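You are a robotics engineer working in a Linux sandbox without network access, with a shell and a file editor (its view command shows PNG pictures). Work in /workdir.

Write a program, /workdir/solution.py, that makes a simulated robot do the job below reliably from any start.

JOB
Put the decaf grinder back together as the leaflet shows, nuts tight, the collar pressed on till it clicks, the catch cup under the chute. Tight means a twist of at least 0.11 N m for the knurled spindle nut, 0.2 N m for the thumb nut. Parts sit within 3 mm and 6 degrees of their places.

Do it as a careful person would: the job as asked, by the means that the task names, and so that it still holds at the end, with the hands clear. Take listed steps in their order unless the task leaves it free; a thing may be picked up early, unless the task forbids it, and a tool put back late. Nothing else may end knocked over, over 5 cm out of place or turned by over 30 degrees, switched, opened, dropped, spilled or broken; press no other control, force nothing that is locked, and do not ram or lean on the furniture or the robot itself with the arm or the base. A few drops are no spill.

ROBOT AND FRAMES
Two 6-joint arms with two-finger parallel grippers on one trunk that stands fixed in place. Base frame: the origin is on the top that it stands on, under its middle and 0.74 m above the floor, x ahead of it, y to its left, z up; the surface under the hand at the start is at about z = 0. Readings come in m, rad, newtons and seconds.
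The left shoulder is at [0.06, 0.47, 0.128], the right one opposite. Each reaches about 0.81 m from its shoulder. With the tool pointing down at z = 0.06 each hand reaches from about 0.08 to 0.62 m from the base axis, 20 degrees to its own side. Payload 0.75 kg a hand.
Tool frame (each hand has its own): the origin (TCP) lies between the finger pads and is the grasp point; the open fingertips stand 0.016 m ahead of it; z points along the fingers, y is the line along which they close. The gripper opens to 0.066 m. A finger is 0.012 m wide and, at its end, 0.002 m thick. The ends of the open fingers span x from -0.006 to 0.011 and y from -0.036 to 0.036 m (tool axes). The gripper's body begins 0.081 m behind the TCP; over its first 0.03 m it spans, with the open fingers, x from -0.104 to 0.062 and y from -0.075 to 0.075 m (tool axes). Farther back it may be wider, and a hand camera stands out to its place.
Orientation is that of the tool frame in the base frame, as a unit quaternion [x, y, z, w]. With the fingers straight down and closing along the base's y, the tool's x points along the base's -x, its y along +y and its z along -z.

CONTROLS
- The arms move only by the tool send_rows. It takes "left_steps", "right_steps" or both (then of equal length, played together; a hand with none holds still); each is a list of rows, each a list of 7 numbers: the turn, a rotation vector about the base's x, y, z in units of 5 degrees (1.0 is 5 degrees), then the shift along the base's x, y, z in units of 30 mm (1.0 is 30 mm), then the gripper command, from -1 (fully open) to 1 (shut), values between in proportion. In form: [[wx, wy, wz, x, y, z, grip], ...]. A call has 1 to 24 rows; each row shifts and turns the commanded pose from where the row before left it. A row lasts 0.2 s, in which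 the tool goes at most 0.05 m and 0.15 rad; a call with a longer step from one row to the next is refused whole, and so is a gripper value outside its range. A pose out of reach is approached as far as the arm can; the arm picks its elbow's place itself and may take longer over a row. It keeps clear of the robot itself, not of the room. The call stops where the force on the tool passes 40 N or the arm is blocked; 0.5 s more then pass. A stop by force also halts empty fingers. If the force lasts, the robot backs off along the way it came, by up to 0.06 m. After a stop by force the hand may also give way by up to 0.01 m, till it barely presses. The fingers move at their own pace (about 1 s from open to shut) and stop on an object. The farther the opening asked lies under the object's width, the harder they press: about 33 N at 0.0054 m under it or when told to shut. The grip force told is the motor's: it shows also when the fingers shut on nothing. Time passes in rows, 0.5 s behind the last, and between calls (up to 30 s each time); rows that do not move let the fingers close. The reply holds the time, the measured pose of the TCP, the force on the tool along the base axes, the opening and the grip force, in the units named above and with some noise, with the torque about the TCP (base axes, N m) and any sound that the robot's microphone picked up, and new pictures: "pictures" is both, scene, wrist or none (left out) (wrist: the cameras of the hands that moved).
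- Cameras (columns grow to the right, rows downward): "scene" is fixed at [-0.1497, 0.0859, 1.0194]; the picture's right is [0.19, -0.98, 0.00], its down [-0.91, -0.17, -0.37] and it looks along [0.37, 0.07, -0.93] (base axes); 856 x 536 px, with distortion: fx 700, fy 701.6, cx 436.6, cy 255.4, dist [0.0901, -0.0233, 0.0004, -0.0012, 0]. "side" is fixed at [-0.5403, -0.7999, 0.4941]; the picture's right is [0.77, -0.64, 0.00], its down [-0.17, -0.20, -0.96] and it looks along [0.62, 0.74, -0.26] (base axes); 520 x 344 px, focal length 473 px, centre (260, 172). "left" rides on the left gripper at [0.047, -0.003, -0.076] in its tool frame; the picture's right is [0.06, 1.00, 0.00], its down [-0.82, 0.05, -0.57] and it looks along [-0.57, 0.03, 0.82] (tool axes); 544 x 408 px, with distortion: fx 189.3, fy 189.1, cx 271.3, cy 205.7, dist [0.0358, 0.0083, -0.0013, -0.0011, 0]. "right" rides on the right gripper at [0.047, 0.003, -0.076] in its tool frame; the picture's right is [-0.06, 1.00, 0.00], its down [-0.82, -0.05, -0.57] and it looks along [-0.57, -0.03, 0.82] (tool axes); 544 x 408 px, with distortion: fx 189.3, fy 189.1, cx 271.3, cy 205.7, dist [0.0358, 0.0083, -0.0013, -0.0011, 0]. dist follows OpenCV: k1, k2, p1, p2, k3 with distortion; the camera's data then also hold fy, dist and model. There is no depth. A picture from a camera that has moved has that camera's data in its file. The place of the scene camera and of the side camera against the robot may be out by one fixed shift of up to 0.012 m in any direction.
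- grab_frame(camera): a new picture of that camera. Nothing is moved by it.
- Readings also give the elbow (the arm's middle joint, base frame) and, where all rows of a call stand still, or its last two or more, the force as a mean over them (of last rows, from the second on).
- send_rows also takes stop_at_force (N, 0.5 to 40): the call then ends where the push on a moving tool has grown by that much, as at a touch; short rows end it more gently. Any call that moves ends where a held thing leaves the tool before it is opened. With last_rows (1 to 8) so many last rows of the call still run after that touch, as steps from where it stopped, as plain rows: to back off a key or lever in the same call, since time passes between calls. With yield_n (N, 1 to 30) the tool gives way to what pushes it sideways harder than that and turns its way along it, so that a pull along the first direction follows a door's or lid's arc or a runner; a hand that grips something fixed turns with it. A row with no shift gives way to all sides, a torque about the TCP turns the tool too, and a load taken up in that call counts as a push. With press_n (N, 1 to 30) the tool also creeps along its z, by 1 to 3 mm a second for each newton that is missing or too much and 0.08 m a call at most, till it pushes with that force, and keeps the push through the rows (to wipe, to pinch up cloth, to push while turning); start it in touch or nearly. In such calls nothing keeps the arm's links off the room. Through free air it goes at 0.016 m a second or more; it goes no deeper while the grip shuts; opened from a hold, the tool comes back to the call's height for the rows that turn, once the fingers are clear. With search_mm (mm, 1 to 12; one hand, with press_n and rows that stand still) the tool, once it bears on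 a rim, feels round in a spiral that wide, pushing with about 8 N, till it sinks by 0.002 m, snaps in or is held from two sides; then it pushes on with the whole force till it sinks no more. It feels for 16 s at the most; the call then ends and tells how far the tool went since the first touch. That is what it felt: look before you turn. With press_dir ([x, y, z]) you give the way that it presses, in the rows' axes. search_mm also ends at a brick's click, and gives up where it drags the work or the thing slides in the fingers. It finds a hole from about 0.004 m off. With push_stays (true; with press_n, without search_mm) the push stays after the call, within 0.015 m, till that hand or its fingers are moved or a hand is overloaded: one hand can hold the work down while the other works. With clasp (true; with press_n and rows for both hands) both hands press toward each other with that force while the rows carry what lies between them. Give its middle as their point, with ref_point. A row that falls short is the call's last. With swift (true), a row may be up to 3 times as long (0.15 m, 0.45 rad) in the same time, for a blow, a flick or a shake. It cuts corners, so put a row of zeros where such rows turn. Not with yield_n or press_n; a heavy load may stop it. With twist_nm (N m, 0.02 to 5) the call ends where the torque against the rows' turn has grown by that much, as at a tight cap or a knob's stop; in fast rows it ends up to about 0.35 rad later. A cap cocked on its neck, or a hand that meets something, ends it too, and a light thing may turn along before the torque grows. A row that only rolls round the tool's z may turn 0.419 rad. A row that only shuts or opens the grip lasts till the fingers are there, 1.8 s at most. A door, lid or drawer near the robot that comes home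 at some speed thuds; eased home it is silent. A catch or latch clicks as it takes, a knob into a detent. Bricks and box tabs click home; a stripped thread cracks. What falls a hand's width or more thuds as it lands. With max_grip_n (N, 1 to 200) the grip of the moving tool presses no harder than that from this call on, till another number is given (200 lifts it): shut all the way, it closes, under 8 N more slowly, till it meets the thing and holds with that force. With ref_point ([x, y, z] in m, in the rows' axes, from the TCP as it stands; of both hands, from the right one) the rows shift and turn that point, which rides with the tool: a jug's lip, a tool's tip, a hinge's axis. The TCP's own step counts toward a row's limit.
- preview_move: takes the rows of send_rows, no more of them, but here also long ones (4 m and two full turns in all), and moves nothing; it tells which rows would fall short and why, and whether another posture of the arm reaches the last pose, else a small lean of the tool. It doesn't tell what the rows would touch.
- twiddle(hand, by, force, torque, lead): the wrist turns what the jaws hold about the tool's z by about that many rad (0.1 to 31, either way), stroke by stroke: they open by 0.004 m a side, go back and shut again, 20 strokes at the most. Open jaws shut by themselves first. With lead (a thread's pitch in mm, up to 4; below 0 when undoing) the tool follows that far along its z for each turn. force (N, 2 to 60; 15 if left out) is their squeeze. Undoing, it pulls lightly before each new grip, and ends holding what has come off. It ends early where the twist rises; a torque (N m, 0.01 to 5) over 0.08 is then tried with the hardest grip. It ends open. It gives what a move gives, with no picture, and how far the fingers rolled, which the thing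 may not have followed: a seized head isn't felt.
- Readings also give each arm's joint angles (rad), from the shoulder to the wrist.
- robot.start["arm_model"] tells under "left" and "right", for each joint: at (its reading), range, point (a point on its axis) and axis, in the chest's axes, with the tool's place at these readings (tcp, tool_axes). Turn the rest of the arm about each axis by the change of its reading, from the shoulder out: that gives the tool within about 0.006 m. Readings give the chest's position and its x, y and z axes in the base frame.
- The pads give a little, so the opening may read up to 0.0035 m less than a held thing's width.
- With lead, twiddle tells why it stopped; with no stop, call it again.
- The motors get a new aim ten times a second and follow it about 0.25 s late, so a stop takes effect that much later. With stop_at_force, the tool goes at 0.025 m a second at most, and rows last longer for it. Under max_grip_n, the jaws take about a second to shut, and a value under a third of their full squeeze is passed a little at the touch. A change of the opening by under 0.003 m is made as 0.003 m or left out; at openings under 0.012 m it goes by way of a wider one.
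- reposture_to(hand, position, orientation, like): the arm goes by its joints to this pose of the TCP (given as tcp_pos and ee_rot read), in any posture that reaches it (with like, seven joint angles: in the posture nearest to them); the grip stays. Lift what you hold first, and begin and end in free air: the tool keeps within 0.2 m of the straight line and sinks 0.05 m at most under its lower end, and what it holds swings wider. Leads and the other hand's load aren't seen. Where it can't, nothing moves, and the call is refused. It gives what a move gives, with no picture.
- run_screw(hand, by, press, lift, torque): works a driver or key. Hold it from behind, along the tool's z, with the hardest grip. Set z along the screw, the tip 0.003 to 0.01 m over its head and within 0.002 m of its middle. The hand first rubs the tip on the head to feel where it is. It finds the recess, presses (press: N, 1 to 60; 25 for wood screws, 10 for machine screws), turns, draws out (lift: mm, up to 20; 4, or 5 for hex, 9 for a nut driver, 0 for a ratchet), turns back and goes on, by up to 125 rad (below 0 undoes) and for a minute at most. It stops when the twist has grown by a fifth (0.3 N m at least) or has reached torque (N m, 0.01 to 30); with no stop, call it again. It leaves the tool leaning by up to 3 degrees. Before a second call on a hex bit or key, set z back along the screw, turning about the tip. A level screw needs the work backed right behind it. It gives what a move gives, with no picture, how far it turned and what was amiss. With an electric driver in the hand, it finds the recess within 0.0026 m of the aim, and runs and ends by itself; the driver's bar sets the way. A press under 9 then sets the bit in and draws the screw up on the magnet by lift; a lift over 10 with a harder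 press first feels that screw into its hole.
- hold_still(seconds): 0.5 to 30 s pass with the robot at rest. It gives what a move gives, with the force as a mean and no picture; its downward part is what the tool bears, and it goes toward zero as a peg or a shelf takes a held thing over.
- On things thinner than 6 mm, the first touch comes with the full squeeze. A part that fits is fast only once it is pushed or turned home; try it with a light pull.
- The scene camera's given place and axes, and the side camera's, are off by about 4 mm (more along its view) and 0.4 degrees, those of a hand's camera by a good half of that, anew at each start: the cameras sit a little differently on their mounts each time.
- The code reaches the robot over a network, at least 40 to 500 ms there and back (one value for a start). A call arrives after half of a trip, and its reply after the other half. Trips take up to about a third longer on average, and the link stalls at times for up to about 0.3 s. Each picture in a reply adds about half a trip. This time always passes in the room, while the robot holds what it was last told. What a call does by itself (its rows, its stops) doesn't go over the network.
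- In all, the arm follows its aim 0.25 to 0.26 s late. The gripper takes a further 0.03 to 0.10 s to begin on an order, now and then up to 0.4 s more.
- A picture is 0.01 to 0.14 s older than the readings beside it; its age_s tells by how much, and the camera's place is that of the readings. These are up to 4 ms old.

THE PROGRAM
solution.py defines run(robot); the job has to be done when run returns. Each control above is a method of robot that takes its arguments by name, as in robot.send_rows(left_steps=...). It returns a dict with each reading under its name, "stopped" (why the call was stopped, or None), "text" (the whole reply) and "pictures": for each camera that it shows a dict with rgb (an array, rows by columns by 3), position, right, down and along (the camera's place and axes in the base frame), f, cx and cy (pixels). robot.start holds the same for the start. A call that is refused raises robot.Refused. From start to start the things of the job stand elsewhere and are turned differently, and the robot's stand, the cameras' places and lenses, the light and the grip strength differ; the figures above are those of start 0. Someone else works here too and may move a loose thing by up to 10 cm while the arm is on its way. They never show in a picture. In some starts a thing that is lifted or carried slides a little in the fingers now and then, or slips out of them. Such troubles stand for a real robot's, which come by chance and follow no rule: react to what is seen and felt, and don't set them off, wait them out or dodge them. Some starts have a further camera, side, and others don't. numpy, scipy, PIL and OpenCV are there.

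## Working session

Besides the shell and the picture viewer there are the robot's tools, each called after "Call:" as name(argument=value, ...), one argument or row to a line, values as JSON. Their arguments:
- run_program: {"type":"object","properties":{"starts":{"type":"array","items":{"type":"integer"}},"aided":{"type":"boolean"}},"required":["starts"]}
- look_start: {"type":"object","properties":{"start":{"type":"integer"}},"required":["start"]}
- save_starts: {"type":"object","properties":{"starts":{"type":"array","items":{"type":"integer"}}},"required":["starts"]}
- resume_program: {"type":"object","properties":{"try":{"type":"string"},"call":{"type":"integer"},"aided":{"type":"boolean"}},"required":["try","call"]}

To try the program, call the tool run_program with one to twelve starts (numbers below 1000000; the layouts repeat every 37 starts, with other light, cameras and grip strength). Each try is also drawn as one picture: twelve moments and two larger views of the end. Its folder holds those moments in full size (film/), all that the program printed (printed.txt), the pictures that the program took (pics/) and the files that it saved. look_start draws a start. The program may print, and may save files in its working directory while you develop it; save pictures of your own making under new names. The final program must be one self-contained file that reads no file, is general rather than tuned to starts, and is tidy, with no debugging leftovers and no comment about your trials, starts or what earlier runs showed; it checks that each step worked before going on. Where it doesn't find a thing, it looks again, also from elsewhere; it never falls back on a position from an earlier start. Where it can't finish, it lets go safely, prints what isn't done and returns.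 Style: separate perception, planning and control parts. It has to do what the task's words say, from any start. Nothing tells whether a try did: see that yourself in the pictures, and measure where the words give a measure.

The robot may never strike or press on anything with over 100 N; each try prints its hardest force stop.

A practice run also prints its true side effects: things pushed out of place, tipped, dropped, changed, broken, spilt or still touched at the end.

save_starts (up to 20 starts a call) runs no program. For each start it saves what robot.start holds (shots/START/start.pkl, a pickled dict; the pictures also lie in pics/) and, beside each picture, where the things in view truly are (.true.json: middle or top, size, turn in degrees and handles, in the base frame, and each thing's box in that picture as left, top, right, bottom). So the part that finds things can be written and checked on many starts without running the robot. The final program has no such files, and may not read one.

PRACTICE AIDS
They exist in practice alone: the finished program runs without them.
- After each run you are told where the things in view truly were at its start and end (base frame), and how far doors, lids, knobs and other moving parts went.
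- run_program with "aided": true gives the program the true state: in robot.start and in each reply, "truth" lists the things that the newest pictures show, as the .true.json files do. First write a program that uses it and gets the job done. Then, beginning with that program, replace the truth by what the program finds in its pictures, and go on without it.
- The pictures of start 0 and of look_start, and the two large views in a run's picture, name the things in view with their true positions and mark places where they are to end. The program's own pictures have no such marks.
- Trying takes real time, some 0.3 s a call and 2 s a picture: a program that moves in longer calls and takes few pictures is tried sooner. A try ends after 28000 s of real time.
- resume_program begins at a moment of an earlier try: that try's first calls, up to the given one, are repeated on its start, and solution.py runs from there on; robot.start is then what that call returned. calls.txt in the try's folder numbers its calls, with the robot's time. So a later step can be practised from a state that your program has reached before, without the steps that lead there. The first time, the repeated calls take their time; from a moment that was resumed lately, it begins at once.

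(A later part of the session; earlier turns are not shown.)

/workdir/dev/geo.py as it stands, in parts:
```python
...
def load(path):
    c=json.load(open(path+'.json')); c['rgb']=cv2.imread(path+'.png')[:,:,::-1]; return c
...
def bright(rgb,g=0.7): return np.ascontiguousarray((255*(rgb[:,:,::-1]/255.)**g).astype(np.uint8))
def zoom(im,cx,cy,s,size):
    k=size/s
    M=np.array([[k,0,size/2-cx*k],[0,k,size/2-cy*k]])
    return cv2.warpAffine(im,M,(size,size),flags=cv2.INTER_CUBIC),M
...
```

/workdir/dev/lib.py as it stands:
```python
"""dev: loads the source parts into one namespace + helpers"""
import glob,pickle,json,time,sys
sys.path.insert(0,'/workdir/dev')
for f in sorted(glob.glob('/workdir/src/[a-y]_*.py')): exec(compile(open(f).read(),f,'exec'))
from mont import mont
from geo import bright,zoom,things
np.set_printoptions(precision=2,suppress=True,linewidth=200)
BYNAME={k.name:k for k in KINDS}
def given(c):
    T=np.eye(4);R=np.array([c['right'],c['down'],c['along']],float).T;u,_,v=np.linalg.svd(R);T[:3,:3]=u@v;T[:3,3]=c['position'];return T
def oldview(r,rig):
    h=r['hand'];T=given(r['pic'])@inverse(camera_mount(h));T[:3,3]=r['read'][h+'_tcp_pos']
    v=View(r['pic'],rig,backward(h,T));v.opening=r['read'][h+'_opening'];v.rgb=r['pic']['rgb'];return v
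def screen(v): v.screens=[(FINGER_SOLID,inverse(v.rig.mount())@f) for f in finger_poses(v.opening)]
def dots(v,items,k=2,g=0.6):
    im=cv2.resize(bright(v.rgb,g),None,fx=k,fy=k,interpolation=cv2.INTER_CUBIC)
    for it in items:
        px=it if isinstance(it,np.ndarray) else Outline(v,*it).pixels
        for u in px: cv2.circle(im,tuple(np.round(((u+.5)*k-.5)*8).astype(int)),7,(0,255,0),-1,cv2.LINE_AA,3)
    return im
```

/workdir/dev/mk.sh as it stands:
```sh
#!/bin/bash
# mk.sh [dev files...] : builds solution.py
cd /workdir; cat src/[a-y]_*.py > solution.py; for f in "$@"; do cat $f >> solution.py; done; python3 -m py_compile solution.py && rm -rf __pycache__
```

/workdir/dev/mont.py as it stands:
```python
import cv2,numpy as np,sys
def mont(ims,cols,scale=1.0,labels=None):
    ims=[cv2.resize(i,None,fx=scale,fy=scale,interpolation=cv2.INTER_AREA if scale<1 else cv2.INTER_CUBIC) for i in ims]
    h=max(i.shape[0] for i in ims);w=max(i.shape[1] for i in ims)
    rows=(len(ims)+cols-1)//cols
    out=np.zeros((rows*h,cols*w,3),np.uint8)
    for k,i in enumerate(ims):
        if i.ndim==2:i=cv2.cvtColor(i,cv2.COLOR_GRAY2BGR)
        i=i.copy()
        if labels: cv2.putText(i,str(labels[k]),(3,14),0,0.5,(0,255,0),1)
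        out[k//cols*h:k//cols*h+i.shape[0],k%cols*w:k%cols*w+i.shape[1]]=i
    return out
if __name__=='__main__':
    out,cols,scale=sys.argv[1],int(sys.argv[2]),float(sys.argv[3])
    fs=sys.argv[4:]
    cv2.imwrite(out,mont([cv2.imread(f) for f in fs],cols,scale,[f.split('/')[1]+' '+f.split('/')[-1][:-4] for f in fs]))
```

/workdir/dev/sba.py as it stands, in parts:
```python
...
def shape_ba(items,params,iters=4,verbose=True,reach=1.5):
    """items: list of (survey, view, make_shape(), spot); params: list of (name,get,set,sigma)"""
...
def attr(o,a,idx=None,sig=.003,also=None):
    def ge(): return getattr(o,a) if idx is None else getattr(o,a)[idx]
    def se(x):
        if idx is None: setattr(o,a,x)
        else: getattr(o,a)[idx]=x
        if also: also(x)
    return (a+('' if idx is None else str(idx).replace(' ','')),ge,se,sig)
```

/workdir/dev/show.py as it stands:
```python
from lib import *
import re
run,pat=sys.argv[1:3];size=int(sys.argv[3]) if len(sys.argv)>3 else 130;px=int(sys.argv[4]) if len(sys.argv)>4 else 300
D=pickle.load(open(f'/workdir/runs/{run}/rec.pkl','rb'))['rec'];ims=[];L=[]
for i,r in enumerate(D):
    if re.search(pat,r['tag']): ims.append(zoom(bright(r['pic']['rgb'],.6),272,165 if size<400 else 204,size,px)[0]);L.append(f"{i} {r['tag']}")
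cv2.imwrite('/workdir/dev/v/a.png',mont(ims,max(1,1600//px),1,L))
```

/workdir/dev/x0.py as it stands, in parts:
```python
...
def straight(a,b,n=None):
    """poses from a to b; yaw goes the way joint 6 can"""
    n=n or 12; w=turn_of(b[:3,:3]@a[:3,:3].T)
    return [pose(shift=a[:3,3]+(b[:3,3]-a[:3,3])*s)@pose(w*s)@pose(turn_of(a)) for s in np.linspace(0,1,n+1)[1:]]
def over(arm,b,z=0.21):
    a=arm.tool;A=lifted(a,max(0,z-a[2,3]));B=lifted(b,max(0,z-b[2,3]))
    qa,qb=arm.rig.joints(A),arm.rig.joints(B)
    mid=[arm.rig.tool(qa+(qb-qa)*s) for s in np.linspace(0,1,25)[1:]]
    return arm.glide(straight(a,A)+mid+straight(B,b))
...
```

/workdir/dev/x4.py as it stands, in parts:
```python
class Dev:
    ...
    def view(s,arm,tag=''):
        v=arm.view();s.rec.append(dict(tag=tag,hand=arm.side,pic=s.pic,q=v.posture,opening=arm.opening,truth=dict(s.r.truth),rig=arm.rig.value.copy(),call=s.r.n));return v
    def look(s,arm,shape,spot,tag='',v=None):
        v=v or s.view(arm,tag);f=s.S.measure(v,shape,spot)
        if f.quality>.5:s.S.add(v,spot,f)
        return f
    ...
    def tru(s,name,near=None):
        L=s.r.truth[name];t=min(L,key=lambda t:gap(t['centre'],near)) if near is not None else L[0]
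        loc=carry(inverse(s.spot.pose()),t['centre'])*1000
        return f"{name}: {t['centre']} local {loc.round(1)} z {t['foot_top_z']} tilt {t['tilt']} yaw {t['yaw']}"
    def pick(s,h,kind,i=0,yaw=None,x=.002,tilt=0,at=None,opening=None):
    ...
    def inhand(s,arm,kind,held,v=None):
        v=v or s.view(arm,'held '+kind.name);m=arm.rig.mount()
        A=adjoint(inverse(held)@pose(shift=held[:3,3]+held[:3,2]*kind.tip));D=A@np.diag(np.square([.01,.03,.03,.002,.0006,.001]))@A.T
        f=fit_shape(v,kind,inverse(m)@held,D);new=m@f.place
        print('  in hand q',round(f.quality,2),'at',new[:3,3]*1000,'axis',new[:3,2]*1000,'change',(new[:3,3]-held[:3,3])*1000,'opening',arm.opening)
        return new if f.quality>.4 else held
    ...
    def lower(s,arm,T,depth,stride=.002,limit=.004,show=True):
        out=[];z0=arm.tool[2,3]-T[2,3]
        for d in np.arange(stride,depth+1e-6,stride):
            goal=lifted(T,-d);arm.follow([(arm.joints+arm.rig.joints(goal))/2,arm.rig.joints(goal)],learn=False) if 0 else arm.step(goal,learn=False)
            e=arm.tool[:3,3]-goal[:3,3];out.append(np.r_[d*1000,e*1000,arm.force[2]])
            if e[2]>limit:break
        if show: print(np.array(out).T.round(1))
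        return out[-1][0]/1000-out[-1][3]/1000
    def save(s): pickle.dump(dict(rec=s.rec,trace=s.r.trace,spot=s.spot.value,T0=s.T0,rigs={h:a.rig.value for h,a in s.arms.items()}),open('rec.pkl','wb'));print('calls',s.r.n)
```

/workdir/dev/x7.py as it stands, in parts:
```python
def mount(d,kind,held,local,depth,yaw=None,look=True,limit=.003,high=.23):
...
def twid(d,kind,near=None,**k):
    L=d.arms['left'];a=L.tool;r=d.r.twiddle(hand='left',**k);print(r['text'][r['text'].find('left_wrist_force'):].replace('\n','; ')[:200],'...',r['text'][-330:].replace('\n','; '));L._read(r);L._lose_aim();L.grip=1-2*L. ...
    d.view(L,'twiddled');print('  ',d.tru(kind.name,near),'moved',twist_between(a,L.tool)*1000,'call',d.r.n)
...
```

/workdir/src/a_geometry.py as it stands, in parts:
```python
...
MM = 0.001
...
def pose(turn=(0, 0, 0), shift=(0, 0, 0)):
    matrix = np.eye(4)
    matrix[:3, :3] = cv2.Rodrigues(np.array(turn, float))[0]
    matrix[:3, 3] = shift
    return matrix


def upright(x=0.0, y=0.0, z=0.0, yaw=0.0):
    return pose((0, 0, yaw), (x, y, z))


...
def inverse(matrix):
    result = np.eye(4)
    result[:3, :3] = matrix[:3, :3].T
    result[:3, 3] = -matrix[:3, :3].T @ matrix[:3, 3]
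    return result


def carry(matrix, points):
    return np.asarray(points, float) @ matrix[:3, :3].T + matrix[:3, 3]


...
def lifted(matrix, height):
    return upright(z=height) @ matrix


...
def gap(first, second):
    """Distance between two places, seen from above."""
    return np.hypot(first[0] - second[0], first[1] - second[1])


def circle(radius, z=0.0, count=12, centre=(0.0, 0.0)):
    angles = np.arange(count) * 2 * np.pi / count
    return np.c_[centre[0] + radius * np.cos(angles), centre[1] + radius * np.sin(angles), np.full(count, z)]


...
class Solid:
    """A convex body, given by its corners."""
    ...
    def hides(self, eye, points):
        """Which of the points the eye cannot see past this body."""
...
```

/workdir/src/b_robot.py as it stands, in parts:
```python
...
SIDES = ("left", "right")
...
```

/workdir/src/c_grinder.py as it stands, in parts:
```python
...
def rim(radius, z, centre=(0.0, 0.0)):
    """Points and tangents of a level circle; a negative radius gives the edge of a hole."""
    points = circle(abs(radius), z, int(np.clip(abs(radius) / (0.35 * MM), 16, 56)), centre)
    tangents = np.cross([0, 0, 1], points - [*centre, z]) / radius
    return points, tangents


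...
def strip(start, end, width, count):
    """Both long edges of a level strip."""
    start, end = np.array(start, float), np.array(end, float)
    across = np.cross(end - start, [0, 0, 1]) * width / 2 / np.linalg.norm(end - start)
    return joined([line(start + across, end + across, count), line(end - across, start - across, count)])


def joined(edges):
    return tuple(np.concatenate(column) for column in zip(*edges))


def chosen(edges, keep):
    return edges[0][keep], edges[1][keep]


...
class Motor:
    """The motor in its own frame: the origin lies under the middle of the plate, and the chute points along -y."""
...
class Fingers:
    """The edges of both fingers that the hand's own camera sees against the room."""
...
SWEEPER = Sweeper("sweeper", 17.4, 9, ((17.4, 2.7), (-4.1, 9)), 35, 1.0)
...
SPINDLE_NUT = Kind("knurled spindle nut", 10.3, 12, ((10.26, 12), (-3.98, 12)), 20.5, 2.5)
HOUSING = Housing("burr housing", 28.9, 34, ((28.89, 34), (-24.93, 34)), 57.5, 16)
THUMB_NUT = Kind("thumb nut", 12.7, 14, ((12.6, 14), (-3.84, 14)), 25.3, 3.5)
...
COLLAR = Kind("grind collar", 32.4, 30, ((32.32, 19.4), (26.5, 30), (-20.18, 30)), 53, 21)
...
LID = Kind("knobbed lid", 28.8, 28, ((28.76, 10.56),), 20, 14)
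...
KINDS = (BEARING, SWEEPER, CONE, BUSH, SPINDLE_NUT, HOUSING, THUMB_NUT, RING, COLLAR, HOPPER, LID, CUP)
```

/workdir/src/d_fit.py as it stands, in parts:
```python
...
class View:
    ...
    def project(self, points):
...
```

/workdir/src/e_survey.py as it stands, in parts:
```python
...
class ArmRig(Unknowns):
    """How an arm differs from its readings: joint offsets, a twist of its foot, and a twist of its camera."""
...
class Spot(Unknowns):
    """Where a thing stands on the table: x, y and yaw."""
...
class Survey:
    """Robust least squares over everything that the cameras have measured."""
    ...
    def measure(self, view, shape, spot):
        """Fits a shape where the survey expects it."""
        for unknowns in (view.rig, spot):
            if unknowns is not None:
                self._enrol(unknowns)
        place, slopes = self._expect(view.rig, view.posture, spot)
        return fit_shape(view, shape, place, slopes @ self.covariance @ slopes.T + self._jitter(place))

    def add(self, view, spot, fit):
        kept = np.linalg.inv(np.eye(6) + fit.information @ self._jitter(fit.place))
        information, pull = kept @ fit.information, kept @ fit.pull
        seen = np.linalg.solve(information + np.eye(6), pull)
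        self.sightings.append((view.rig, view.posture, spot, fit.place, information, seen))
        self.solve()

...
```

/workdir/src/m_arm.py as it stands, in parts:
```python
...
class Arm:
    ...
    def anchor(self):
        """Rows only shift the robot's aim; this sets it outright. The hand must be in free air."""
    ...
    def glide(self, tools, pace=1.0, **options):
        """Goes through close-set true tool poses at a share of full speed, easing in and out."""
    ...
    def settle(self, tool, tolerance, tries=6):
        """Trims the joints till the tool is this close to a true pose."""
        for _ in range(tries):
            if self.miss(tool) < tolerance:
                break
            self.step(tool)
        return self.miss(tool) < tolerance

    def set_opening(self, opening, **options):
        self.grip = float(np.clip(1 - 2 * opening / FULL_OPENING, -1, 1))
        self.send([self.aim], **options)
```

```bash
cd /workdir; cat > dev/x8.py <<'E'
def run(robot):
    d=Dev(robot,'020_start0',(1,-1));L=d.arms['left']
    try:
        twid(d,SPINDLE_NUT,by=3,force=30,torque=.11,lead=1.25)
        L.set_opening(.04);L.glide(straight(L.tool,lifted(L.tool,.06)));L.anchor()
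        d.spot=Spot(*d.spot.value,.002,.01);d.look(L,d.M,d.spot);print(d.spot.value*1000,d.tru('grinder motor'))
        kind=HOUSING;held=d.pick('left',kind,yaw=np.radians(-1),x=.002)
        az=np.radians(-90)
        def at(z,M=None):
            M=d.spot.pose() if M is None else M
            return M@upright(0,.031,z)@inverse(held)
        over(L,at(.175),.24);d.view(L,'high')
        L.glide(straight(L.tool,at(.128)),.4);L.settle(at(.126),.001)
        v=d.view(L,'over housing');d.inhand(L,kind,held,v);print(d.tru(kind.name))
    finally: d.save()
E
dev/mk.sh dev/x0.py dev/x4.py dev/x7.py dev/x8.py; tail -2 runs/020_start0/calls.txt
```

```text
420 536.9 s send_rows
421 537.0 s grab_frame
```

Call:
resume_program(
  try="020_start0",
  call=420,
  aided=true,
)

```text
start 0: the program ran to its end; ended at 581 s after 22 calls; force stops 0; side effects: gr housing is still touched; picture: runs/021_start0/film.png
truly, at the start (base frame, m): grinder motor middle [0.324, 0.17, 0.078], turned -90.0 degrees; brass bearing middle [0.136, 0.265, 0.004], turned 5.0 degrees; sweeper middle [0.182, 0.249, 0.005], turned 85.0 degrees; cone burr middle [0.268, 0.407, 0.01], turned 144.0 degrees; red bush middle [0.441, 0.303, 0.005], turned -165.0 degrees; burr housing middle [0.357, 0.524, 0.017], turned -1.0 degrees; ring burr middle [0.306, -0.034, 0.014], turned -81.0 degrees; bean hopper middle [0.339, -0.202, 0.038], turned -71.0 degrees; knobbed lid middle [0.155, 0.011, 0.014], turned 133.0 degrees; catch cup middle [0.16, 0.108, 0.029], turned 67.0 degrees; knurled spindle nut middle [0.148, 0.356, 0.006], turned -105.0 degrees; thumb nut middle [0.385, 0.299, 0.007], turned 158.0 degrees; thumb nut middle [0.16, -0.089, 0.007], turned 51.0 degrees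; grind collar middle [0.437, -0.084, 0.015], turned -80.0 degrees; grinder leaflet middle [0.575, 0.284, 0.133], turned -90.0 degrees
truly, at the end (base frame, m): grinder motor middle [0.327, 0.17, 0.078], turned -91.0 degrees; sweeper middle [0.359, 0.17, 0.112], turned 134.0 degrees; cone burr middle [0.359, 0.17, 0.127], turned 115.0 degrees; red bush middle [0.359, 0.17, 0.141], turned -119.0 degrees; burr housing middle [0.358, 0.17, 0.143], turned -91.0 degrees; ring burr middle [0.306, -0.034, 0.014], turned -81.0 degrees; bean hopper middle [0.339, -0.202, 0.038], turned -71.0 degrees; knobbed lid middle [0.155, 0.011, 0.014], turned 133.0 degrees; catch cup middle [0.16, 0.108, 0.029], turned 67.0 degrees; knurled spindle nut middle [0.358, 0.17, 0.153], turned -87.0 degrees; thumb nut middle [0.385, 0.299, 0.007], turned 158.0 degrees; thumb nut middle [0.16, -0.089, 0.007], turned 51.0 degrees; grind collar middle [0.437, -0.084, 0.015], turned -80.0 degrees; tap handle middle [0.285, -0.43, 0.07], turned 90.0 degrees; tap handle middle [0.225, -0.43, 0.07], turned 90.0 degrees; tap handle middle [0.345, -0.43, 0.07], turned 90.0 degrees
left_wrist_force: [4.0, -1.8, 2.4]; left_mean force: [2.97, -2.3, 2.09]; left_wrist_torque: [0.14, 0.23, -0.05]; left_opening: 0.0451; left_grip_force: 0.2; left_joint angles: [0.756, 0.223, 0.0, 1.48 ... ight_grip_force: 0.0; right_joint angles: [-0.257, -0.489, 0.0, 1.93, 0.023, 1.688, -0.251]; right_elbow: [-0.0251, -0.4482, 0.4209]; chest position: [-0.0001, 0.0001, 0.1279]; chest axes: [[1.0, 0.0, 0.0], [0.0, 1.0, 0.0], [0.0, 0.0, 1.0]]; fingers rolled: 0.209; strokes: 2; stopped: the twist at the wrist rose to the torque asked for
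   knurled spindle nut: [0.358, 0.17, 0.153] local [  0.   33.9 153. ] z [0.147, 0.159] tilt 0 yaw -87.0 moved [-26.46  -8.09 661.1   -3.73   6.31   2.84] call 2
[  327.36   171.11 -1583.06] grinder motor: [0.327, 0.17, 0.078] local [ 1.1 -0.3 78. ] z [0.0, 0.155] tilt 0 yaw -91.0
pick burr housing [0.85 0.79] spot-truth [ 0.17 -0.29] err [ 1.45  1.74 -3.89  0.37 -0.25 -0.3 ] opening 0.0559 33.0 call 10
  in hand q 0.66 at [ 1.49  0.04 31.47] axis [   3.17   -5.98 -999.98] change [ 0.05 -0.42  0.06] opening 0.0559
  in hand q 0.73 at [ 0.97 -0.07 31.93] axis [  13.74   -0.88 -999.91] change [-0.52 -0.12  0.46] opening 0.0559
burr housing: [0.358, 0.17, 0.144] local [  0.5  30.5 144. ] z [0.126, 0.161] tilt 0 yaw -91.0
calls 13
```

```bash
cd /workdir/dev; python3 show.py 021_start0 'housing|high' 408 520; head -430 ../runs/021_start0/calls.txt | tail -12 | tr '\n' ';'; tail -3 ../runs/021_start0/calls.txt
```

```text
419 536.0 s grab_frame;420 536.9 s send_rows;421 537.7 s send_rows;422 538.8 s reposture_to;423 556.7 s twiddle;424 556.8 s grab_frame;425 557.9 s send_rows;426 559.7 s send_rows;427 560.6 s reposture_to;428 560.7 s grab_frame;429 564.7 s send_rows;430 564.8 s grab_frame;440 578.3 s grab_frame
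441 580.4 s send_rows
442 580.5 s grab_frame
```

View /workdir/dev/v/a.png

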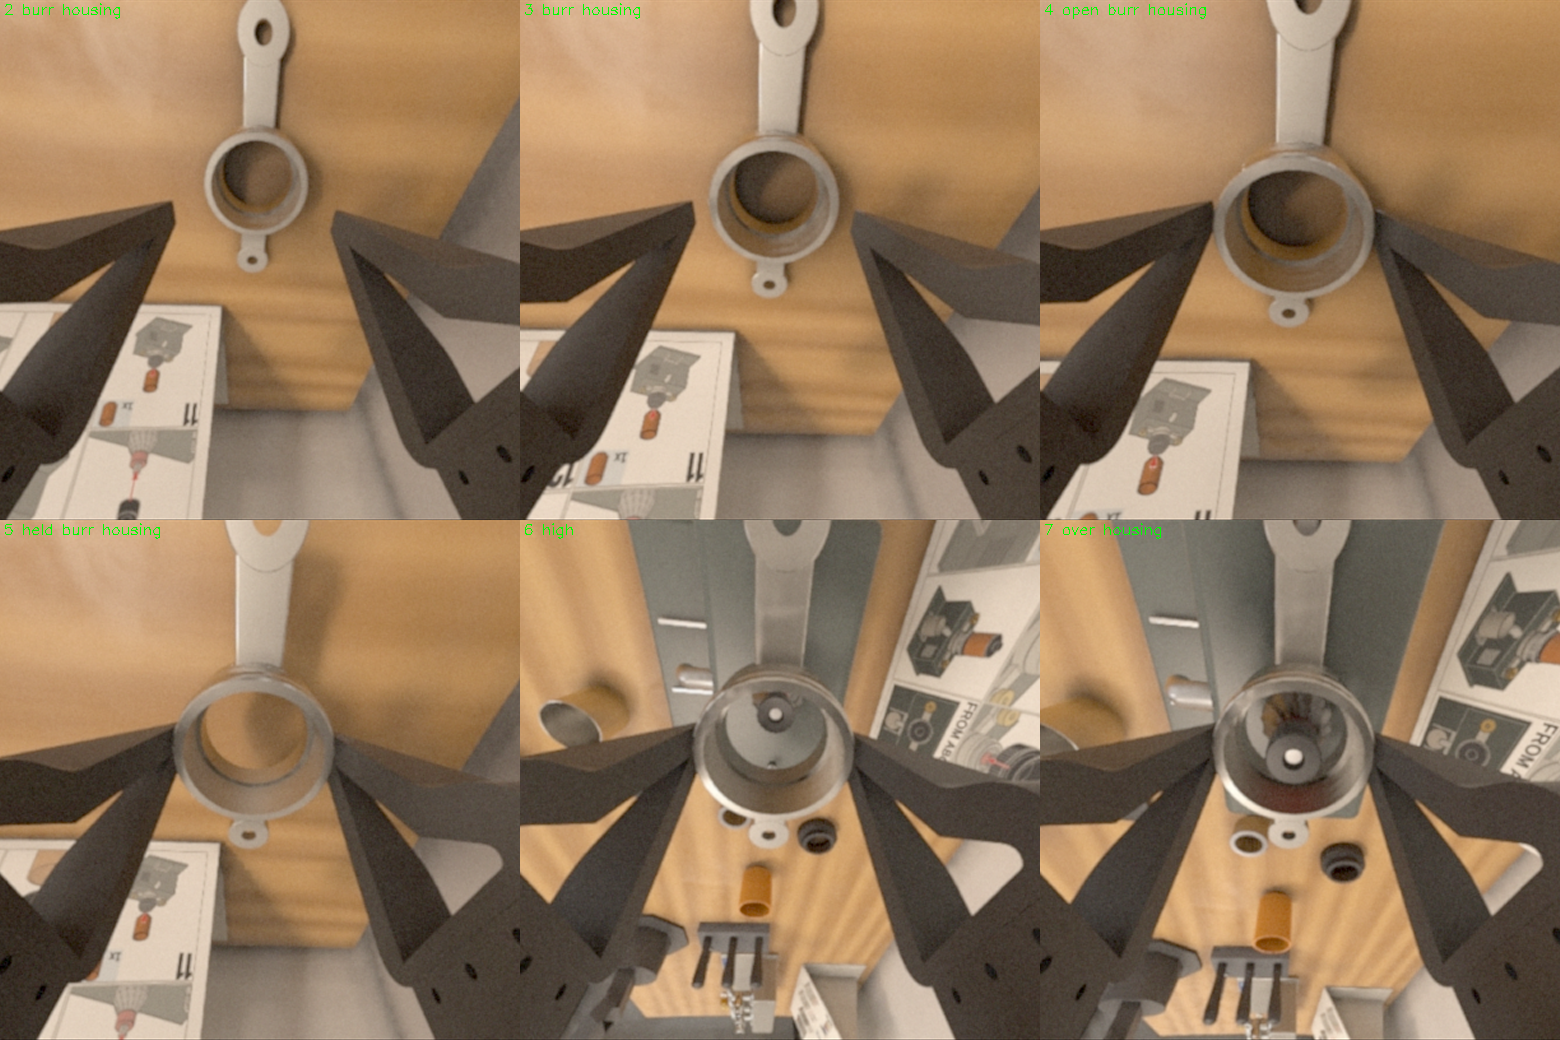

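```bash
cd /workdir/dev; cat sba.py; cat t14.py
```

```text
"""dev: joint refinement of shape parameters"""
from lib import *
from scipy.spatial import cKDTree
def shape_ba(items,params,iters=4,verbose=True,reach=1.5):
    """items: list of (survey, view, make_shape(), spot); params: list of (name,get,set,sigma)"""
    K=len(params);p0=np.array([g() for _,g,_,_ in params]);sig=np.array([s for *_,s in params])
    for it in range(iters):
        HH=np.diag(1/sig**2);gg=(p0-[g() for _,g,_,_ in params])/sig**2;Q=[]
        groups={}
        for x in items: groups.setdefault(id(x[0]),[]).append(x)
        for grp in groups.values():
            S=grp[0][0];fits=[S.measure(v,mk(),sp) for _,v,mk,sp in grp]
            S.sightings=[];solve=S.solve;S.solve=lambda:None
            for (_,v,mk,sp),f in zip(grp,fits):
                if f.quality>.45:S.add(v,sp,f)
            del S.solve;S.solve();S.solve();n=len(S.covariance)
            pr=np.concatenate([1/u.spread**2 for u in S.columns]);H=np.zeros((n+K,n+K));H[:n,:n]=np.diag(pr);g=np.r_[pr*np.concatenate([u.guess-u.value for u in S.columns]),np.zeros(K)]
            for (_,v,mk,sp),f in zip(grp,fits):
                Q.append(f.quality)
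                if f.quality<=.45: continue
                o=Outline(v,mk(),f.place);off,tr=v.nearest_edges(o.pixels,o.normals,reach);w=tr/(1+(off/.4)**2)/.3**2
                B=np.zeros((len(off),K));eye=inverse(f.place)[:3,3]
                for k,(nm,ge,se,_) in enumerate(params):
                    x=ge();se(x+2e-6);P=mk().edges(eye)[0];se(x);d,j=cKDTree(P).query(o.points)
                    B[:,k]=np.where(d<2e-5,((P[j]-o.points)*o.outward_motion[:,3:]).sum(1)/2e-6,0)
                place,sl=S._expect(v.rig,v.posture,sp);d=twist_between(f.place,place);Jt=S._jitter(place)
                r=off-o.outward_motion@d;N=np.c_[o.outward_motion,np.ones(len(off))];A=np.c_[o.outward_motion@sl,B]
                Pn=np.zeros((7,7));Pn[:6,:6]=np.linalg.inv(Jt);Pn[6,6]=.15**-2
                NW=N.T*w;C=np.linalg.inv(NW@N+Pn);j=C@NW@r;rw=1/(1+j@Pn@j/25)
                H+=rw*((A.T*w)@A-(NW@A).T@C@(NW@A));g+=rw*((A.T*w)@r-(NW@A).T@j);Q[-1]=f.quality;S.chi=getattr(S,'chi',[])+[j@Pn@j]
            X=np.linalg.solve(H[:n,:n],H[:n,n:]);HH+=H[n:,n:]-H[n:,:n]@X;gg+=g[n:]-X.T@g[:n]
        st=np.linalg.solve(HH,gg)
        for (nm,ge,se,_),d in zip(params,st): se(ge()+d)
        if verbose and (it%3==0 or it==iters-1): print(it,'q',np.mean(Q).round(3),'chi',[float(round(np.median(g[0][0].chi),1)) for g in groups.values()],' '.join(f'{nm}={ge()*1000:.2f}' for nm,ge,_,_ in params))
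        for grp in groups.values(): grp[0][0].chi=[]
    print('sd',np.sqrt(np.diag(np.linalg.inv(HH)))*1000)
def attr(o,a,idx=None,sig=.003,also=None):
    def ge(): return getattr(o,a) if idx is None else getattr(o,a)[idx]
    def se(x):
        if idx is None: setattr(o,a,x)
        else: getattr(o,a)[idx]=x
        if also: also(x)
    return (a+('' if idx is None else str(idx).replace(' ','')),ge,se,sig)
from sba import *
V,TH,p=pickle.load(open('V2.pkl','rb'))
items=[];SS={}
for s in (0,9,12,32):
    S=Survey();m=[t for t in TH[s] if 'motor' in t['name']][0]
    spot=Spot(m['centre'][0],m['centre'][1],np.radians(m['yaw']),.0004,.005);SS[s]=(S,{})
    spots={id(t):Spot(*t['centre'][:2],np.radians(t['yaw']),.0005,.01) for t in TH[s]}
    for h in SIDES:
        rig=SS[s][1][h]=ArmRig(h)
        D=[r for r in V if r['start']==s and r['hand']==h];D.sort(key=lambda r:r['tag']!='motor')
        for i,r in enumerate(D):
            if i<4:
                v=oldview(r,rig);f=S.measure(v,Fingers(v.opening),None);S.add(v,None,f);items.append((S,v,(lambda o=v.opening:Fingers(o)),None))
            v=oldview(r,rig);screen(v)
            if r['tag']=='motor':
                f=S.measure(v,Motor(),spot)
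                if f.quality>.45 and i<14:S.add(v,spot,f)
                items.append((S,v,Motor,spot))
            for t in TH[s]:
                if t['name']==r['tag'] and t['name'] not in('sweeper','burr housing','catch cup','knobbed lid','grind collar') and np.linalg.norm((r['t']-t['centre'])[:2])<.1: items.append((S,v,(lambda k=BYNAME[t['name']]:k),spots[id(t)]))
M=Motor
def sym(a,i): return lambda x:getattr(M,a).__setitem__((0,i),-x)
P=[attr(M,'plate',(1,0),also=sym('plate',0),sig=.0003),attr(M,'plate',(1,1),also=sym('plate',1),sig=.0003),attr(M,'plate',(1,2)),attr(M,'plate_rounding'),attr(M,'body',(1,0),also=sym('body',0)),attr(M,'body',(0,1)),attr(M,'body',(1,1)),attr(M,'body',(1,2)),attr(M,'body_rounding'),
 attr(M,'spindle',1),attr(M,'spindle',2),attr(M,'spindle_tip'),attr(M,'stud',0),attr(M,'stud',1),attr(M,'stud',2),attr(M,'stud_tip'),attr(M,'rail_end',0),attr(M,'rail_end',2),attr(M,'rail_width')]
P+=[(f'F{i}{j}',lambda i=i,j=j:FINGER[i,j],lambda x,i=i,j=j:FINGER.__setitem__((i,j),x),.002) for i in range(4) for j in range(3) if not(i>1 and j==2)]
shape_ba(items,P,8)
for s,(S,R) in SS.items():
    for h in R: print(s,h,(R[h].value*1000).round(1))
ims=[]
for S,v,mk,sp in [x for x in items if x[2] is Motor][15::12][:12]:
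    f=S.measure(v,mk(),sp);u=v.project(carry(f.place,[[0,.02,.09]]))[0];im=dots(v,[(mk(),f.place)],2);ims.append(zoom(im,u[0]*2,max(u[1]*2,220),450,450)[0])
cv2.imwrite('v/a.png',mont(ims,4))
```

```bash
cd /workdir/dev; cat > t19.py <<'E'
from lib import *
V,TH,p=pickle.load(open('V2.pkl','rb'))
ims=[];L=[]
for name in ('sweeper','cone burr','thumb nut','ring burr','grind collar','bean hopper','knobbed lid','catch cup'):
    c=[]
    for r in V:
        if r['tag']==name:
            t=min([t for t in TH[r['start']] if t['name']==name],key=lambda t:gap(t['centre'],r['t']));v=oldview(r,ArmRig(r['hand']));P=carry(inverse(v.camera),t['centre']);c.append((np.linalg.norm(P),r['start'],v,P,t))
    c.sort(key=lambda x:x[0]);a=c[0];b=[x for x in c if x[1]!=a[1]][0]
    for d,s,v,P,t in (a,b):
        u=v.project(P[None])[0];ims.append(zoom(bright(v.rgb,.6),u[0],u[1],int(max(t['size'])*189/d*1.9+20),200)[0]);L.append(f'{name} {s}')
cv2.imwrite('v/a.png',mont(ims,8,1,L))
E
python3 t19.py
```

```text
Traceback (most recent call last):
  File "/workdir/dev/t19.py", line 8, in <module>
    t=min([t for t in TH[r['start']] if t['name']==name],key=lambda t:gap(t['centre'],r['t']));v=oldview(r,ArmRig(r['hand']));P=carry(inverse(v.camera),t['centre']);c.append((np.linalg.norm(P),r['start'],v,P,t))
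ValueError: min() iterable argument is empty
```

```bash
cd /workdir/dev; sed -i "s/if r\['tag'\]==name:/if r['tag']==name and any(t['name']==name for t in TH[r['start']]):/" t19.py; python3 t19.py && echo ok
```

```text
ok
```

View /workdir/dev/v/a.png

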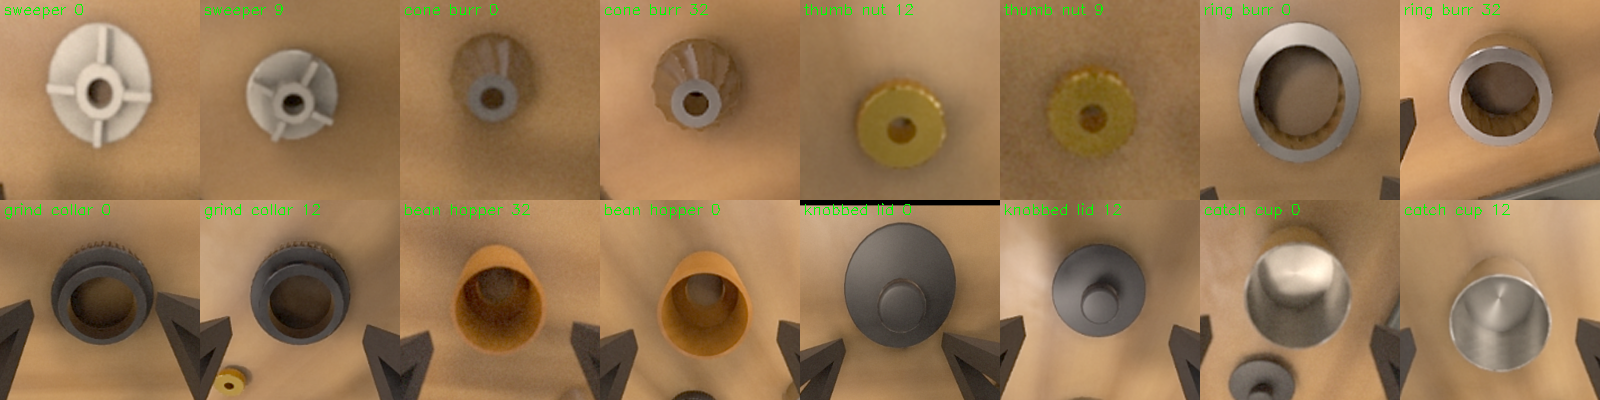

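```bash
cd /workdir/dev; cat > t18.py <<'E'
from sba import *
V,TH,p=pickle.load(open('V2.pkl','rb'))
class Flex:
    def __init__(s,k,rims,extra=()): s.k=k;s.r=np.array(rims,float)*MM;s.x=np.array(extra,float)*MM;s.n=[len(rim(*a)[0]) for a in s.r]
    def edges(s,eye):
        def rm(r,z,n,c=(0,0)):
            P=circle(abs(r),z,n,c);return P,np.cross([0,0,1],P-[*c,z])/r
        E=[rm(*a,n) for a,n in zip(s.r,s.n)]
        if s.k is HOUSING:
            ro,rh,z,w,x,za=s.x;e=[]
            for g in(-1,1):
                o=rm(ro,z,24,(g*x,0));e+=[rm(-rh,z,16,(g*x,0)),chosen(o,g*o[0][:,0]>x-.7*ro),strip((g*.033,0,za),(g*.052,0,za),w,6)]
            e=joined(e);E.append(chosen(e,~s.k.solid.hides(eye,e[0])))
        if s.k is SWEEPER:
            w,z=s.x;E+=[strip(e*[.6,.6,1],e,w,5) for e in circle(.0165,z,4)]
        if s.k is LID:
            e=E[0];E[0]=chosen(e,~Solid(np.r_[circle(.012,.012),circle(.012,.028)]).hides(eye,e[0]))
        if s.k is COLLAR:
            e=E[0];E[0]=chosen(e,~Solid(np.r_[circle(.027,.0205,24),circle(.027,.030,24)]).hides(eye,e[0]))
        return joined(E)
F={k.name:Flex(k,k.rims) for k in KINDS}
F['burr housing']=Flex(HOUSING,HOUSING.rims,(12.5,4.3,8.2,14,66,8));F['sweeper']=Flex(SWEEPER,((17.3,2.7),(-4.1,9),(8,9)),(3,9));F['knobbed lid']=Flex(LID,((28.76,10.56),(10,28)))
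items=[];SS={}
for s in (0,9,12,32):
    S=Survey();m=[t for t in TH[s] if 'motor' in t['name']][0]
    spot=Spot(m['centre'][0],m['centre'][1],np.radians(m['yaw']),.0004,.005);SS[s]=(S,{})
    spots={id(t):Spot(*t['centre'][:2],np.radians(t['yaw']),.0005,.01) for t in TH[s]}
    for h in SIDES:
        rig=SS[s][1][h]=ArmRig(h)
        D=[r for r in V if r['start']==s and r['hand']==h];D.sort(key=lambda r:r['tag']!='motor')
        for i,r in enumerate(D):
            if i<3:
                v=oldview(r,rig);f=S.measure(v,Fingers(v.opening),None);S.add(v,None,f);items.append((S,v,(lambda o=v.opening:Fingers(o)),None))
            v=oldview(r,rig);screen(v)
            if r['tag']=='motor':
                f=S.measure(v,Motor(),spot)
                if f.quality>.45 and i<14:S.add(v,spot,f)
                items.append((S,v,Motor,spot))
            for t in TH[s]:
                if t['name']==r['tag'] and np.linalg.norm((r['t']-t['centre'])[:2])<.1: items.append((S,v,(lambda k=F[t['name']]:k),spots[id(t)]))
M=Motor;M.body[1,2]=.1;M.spindle[2]=.1545;M.stud[2]=.1195
def sym(a,i): return lambda x:getattr(M,a).__setitem__((0,i),-x)
P=[attr(M,'plate',(1,0),also=sym('plate',0),sig=.0003),attr(M,'plate',(1,1),also=sym('plate',1),sig=.0003),attr(M,'plate',(1,2)),attr(M,'plate_rounding'),attr(M,'body',(1,0),also=sym('body',0)),attr(M,'body',(0,1)),attr(M,'body',(1,1)),attr(M,'body',(1,2),sig=.00005),attr(M,'body_rounding'),
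 attr(M,'spindle',1),attr(M,'spindle',2),attr(M,'spindle_tip'),attr(M,'stud',0),attr(M,'stud',1),attr(M,'stud',2),attr(M,'stud_tip'),attr(M,'rail_end',0),attr(M,'rail_end',2),attr(M,'rail_width')]
own={id(x):Motor for x in P}
for n,f in F.items():
    for i in range(len(f.r)):
        P.append((f'|{n[-7:]}r',*attr(f,'r',(i,0))[1:]))
        if abs(f.r[i,1]-f.k.height)>1e-4 or n in('knobbed lid','catch cup'): P.append(('z',*attr(f,'r',(i,1),sig=.002)[1:]))
    for i in range(len(f.x)): P.append(attr(f,'x',i))
shape_ba(items,P,7)
for n,f in F.items(): print(n,np.round([S.measure(v,mk(),sp).quality for S,v,mk,sp in items if mk() is f],2))
E
(OMP_NUM_THREADS=1 python3 t18.py > t18.out 2>&1 &) ; cd /workdir; cat > dev/x8.py <<'E'
def run(robot):
    d=Dev(robot,'021_start0',(1,-1));L=d.arms['left'];L.anchor()
    try:
        kind=HOUSING;d.view(L);t=d.r.truth[kind.name][0];held=inverse(L.tool)@upright(*t['centre'][:2],.1265,np.radians(t['yaw']))
        T=d.spot.pose()@upright(0,.031,.123)@inverse(held);L.settle(T,.0005);d.lower(L,T,.028,limit=.003);d.view(L,'seated');print(d.tru(kind.name),'call',d.r.n)
        L.set_opening(.066);L.glide(straight(L.tool,lifted(L.tool,.08)));d.M.bare_posts=[];d.spot=Spot(*d.spot.value,.002,.01);print(d.look(L,d.M,d.spot,'housing on').quality,d.spot.value*1000,d.tru('grinder motor'),d.tru(kind.name))
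        kind=THUMB_NUT;held=d.pick('left',kind,x=0,yaw=-np.pi/2+.4);mount(d,kind,held,[-.066,.031,.120],.016);d.M.bare_posts=[]
        own(d,kind,[-.066,.031,0],.113,.2,16)
    finally: d.save()
E
dev/mk.sh dev/x0.py dev/x4.py dev/x7.py dev/x8.py
```

```text
(no output)
```

Call:
resume_program(
  try="021_start0",
  call=441,
  aided=true,
)

```text
start 0: the program ran to its end; ended at 1062 s after 269 calls; force stops 1, the hardest at 44 N; side effects: none; picture: runs/022_start0/film.png
truly, at the start (base frame, m): grinder motor middle [0.324, 0.17, 0.078], turned -90.0 degrees; brass bearing middle [0.136, 0.265, 0.004], turned 5.0 degrees; sweeper middle [0.182, 0.249, 0.005], turned 85.0 degrees; cone burr middle [0.268, 0.407, 0.01], turned 144.0 degrees; red bush middle [0.441, 0.303, 0.005], turned -165.0 degrees; burr housing middle [0.357, 0.524, 0.017], turned -1.0 degrees; ring burr middle [0.306, -0.034, 0.014], turned -81.0 degrees; bean hopper middle [0.339, -0.202, 0.038], turned -71.0 degrees; knobbed lid middle [0.155, 0.011, 0.014], turned 133.0 degrees; catch cup middle [0.16, 0.108, 0.029], turned 67.0 degrees; knurled spindle nut middle [0.148, 0.356, 0.006], turned -105.0 degrees; thumb nut middle [0.385, 0.299, 0.007], turned 158.0 degrees; thumb nut middle [0.16, -0.089, 0.007], turned 51.0 degrees; grind collar middle [0.437, -0.084, 0.015], turned -80.0 degrees; grinder leaflet middle [0.575, 0.284, 0.133], turned -90.0 degrees
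truly, at the end (base frame, m): 
9.7 127. ] z [0.12, 0.134] tilt 1 yaw 36.0 None [] call 53
turned -5.0 tq [-0.16, -0.37, 0.05] F [-7.1  4.6 -9.5] open 0.0238 at [-67.01  33.83 138.97]  [-66.5  30.7 122. ] z [0.115, 0.129] tilt 0 yaw 110.0 None [] call 65
turned -5.02 tq [-0.21, -0.1, -0.01] F [-0.4  7.8 -7.4] open 0.0151 at [-70.75  39.15 141.82]  [-70.4  23.6 121. ] z [0.114, 0.128] tilt 0 yaw -144.0 None [] call 77
turned -5.01 tq [-0.13, -0.06, 0.03] F [-5.9  3.3 -2.5] open 0.0 at [-65.95  32.73 145.34]  [-70.4  23.6 121. ] z [0.114, 0.128] tilt 0 yaw -29.0 None [] call 89
turned -5.02 tq [-0.09, -0.15, 0.03] F [-6.2  3.6 -3.6] open 0.0 at [-65.62  32.94 145.2 ]  [-70.4  23.6 121. ] z [0.114, 0.128] tilt 0 yaw 36.0 None [] call 101
turned -5.02 tq [-0.17, -0.15, 0.06] F [-6.4  4.7 -3.2] open 0.0 at [-65.42  32.59 144.47]  [-70.4  23.6 121. ] z [0.114, 0.128] tilt 0 yaw 103.0 None [] call 113
turned -5.02 tq [-0.14, -0.24, 0.0] F [-5.9  4.6 -4.6] open 0.0 at [-65.39  32.77 144.4 ]  [-70.4  23.6 122. ] z [0.115, 0.129] tilt 0 yaw 179.0 None [] call 125
turned -5.03 tq [-0.1, -0.25, 0.01] F [-4.4  3.2 -3.6] open 0.0 at [-65.16  33.08 144.94]  [-70.4  23.6 122. ] z [0.115, 0.129] tilt 0 yaw -110.0 None [] call 137
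turned -5.02 tq [-0.15, -0.18, 0.06] F [-6.   4.3 -4. ] open 0.0 at [-64.43  32.35 145.57]  [-71.4  23.6 122. ] z [0.115, 0.129] tilt 0 yaw 1.0 None [] call 149
turned -5.03 tq [-0.06, 0.0, 0.05] F [-4.2  2.3 -1.4] open 0.0 at [-64.56  32.22 145.76]  [-73.4  21.6 123. ] z [0.11, 0.136] tilt 21 yaw 80.0 None [] call 161
turned -5.03 tq [-0.06, 0.06, 0.05] F [-3.9  3.4 -2.5] open 0.0 at [-65.11  32.28 145.5 ]  [-73.4  21.6 123. ] z [0.11, 0.136] tilt 21 yaw 80.0 None [] call 173
turned -5.04 tq [-0.1, -0.03, 0.05] F [-4.7  4.  -1.6] open 0.0 at [-65.39  32.33 144.47]  [-73.4  21.6 123. ] z [0.11, 0.136] tilt 21 yaw 80.0 None [] call 185
turned -5.04 tq [-0.19, -0.16, 0.03] F [-6.1  3.1 -4.8] open 0.0 at [-65.07  32.31 143.47]  [-73.4  21.6 123. ] z [0.11, 0.136] tilt 21 yaw 80.0 None [] call 197
turned -5.05 tq [-0.21, -0.21, 0.03] F [-7.   4.9 -4. ] open 0.0 at [-65.22  32.78 144.41]  [-73.4  21.6 123. ] z [0.11, 0.136] tilt 21 yaw 80.0 None [] call 209
turned -5.05 tq [-0.01, 0.05, 0.01] F [-4.   2.3 -1.5] open 0.0 at [-64.66  33.01 145.24]  [-73.4  21.6 123. ] z [0.11, 0.136] tilt 21 yaw 80.0 None [] call 221
turned -5.04 tq [-0.1, -0.25, 0.03] F [-6.8  4.5 -3.1] open 0.0 at [-65.39  32.67 145.17]  [-73.4  21.6 123. ] z [0.11, 0.136] tilt 21 yaw 80.0 None [] call 233
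calls 243
```

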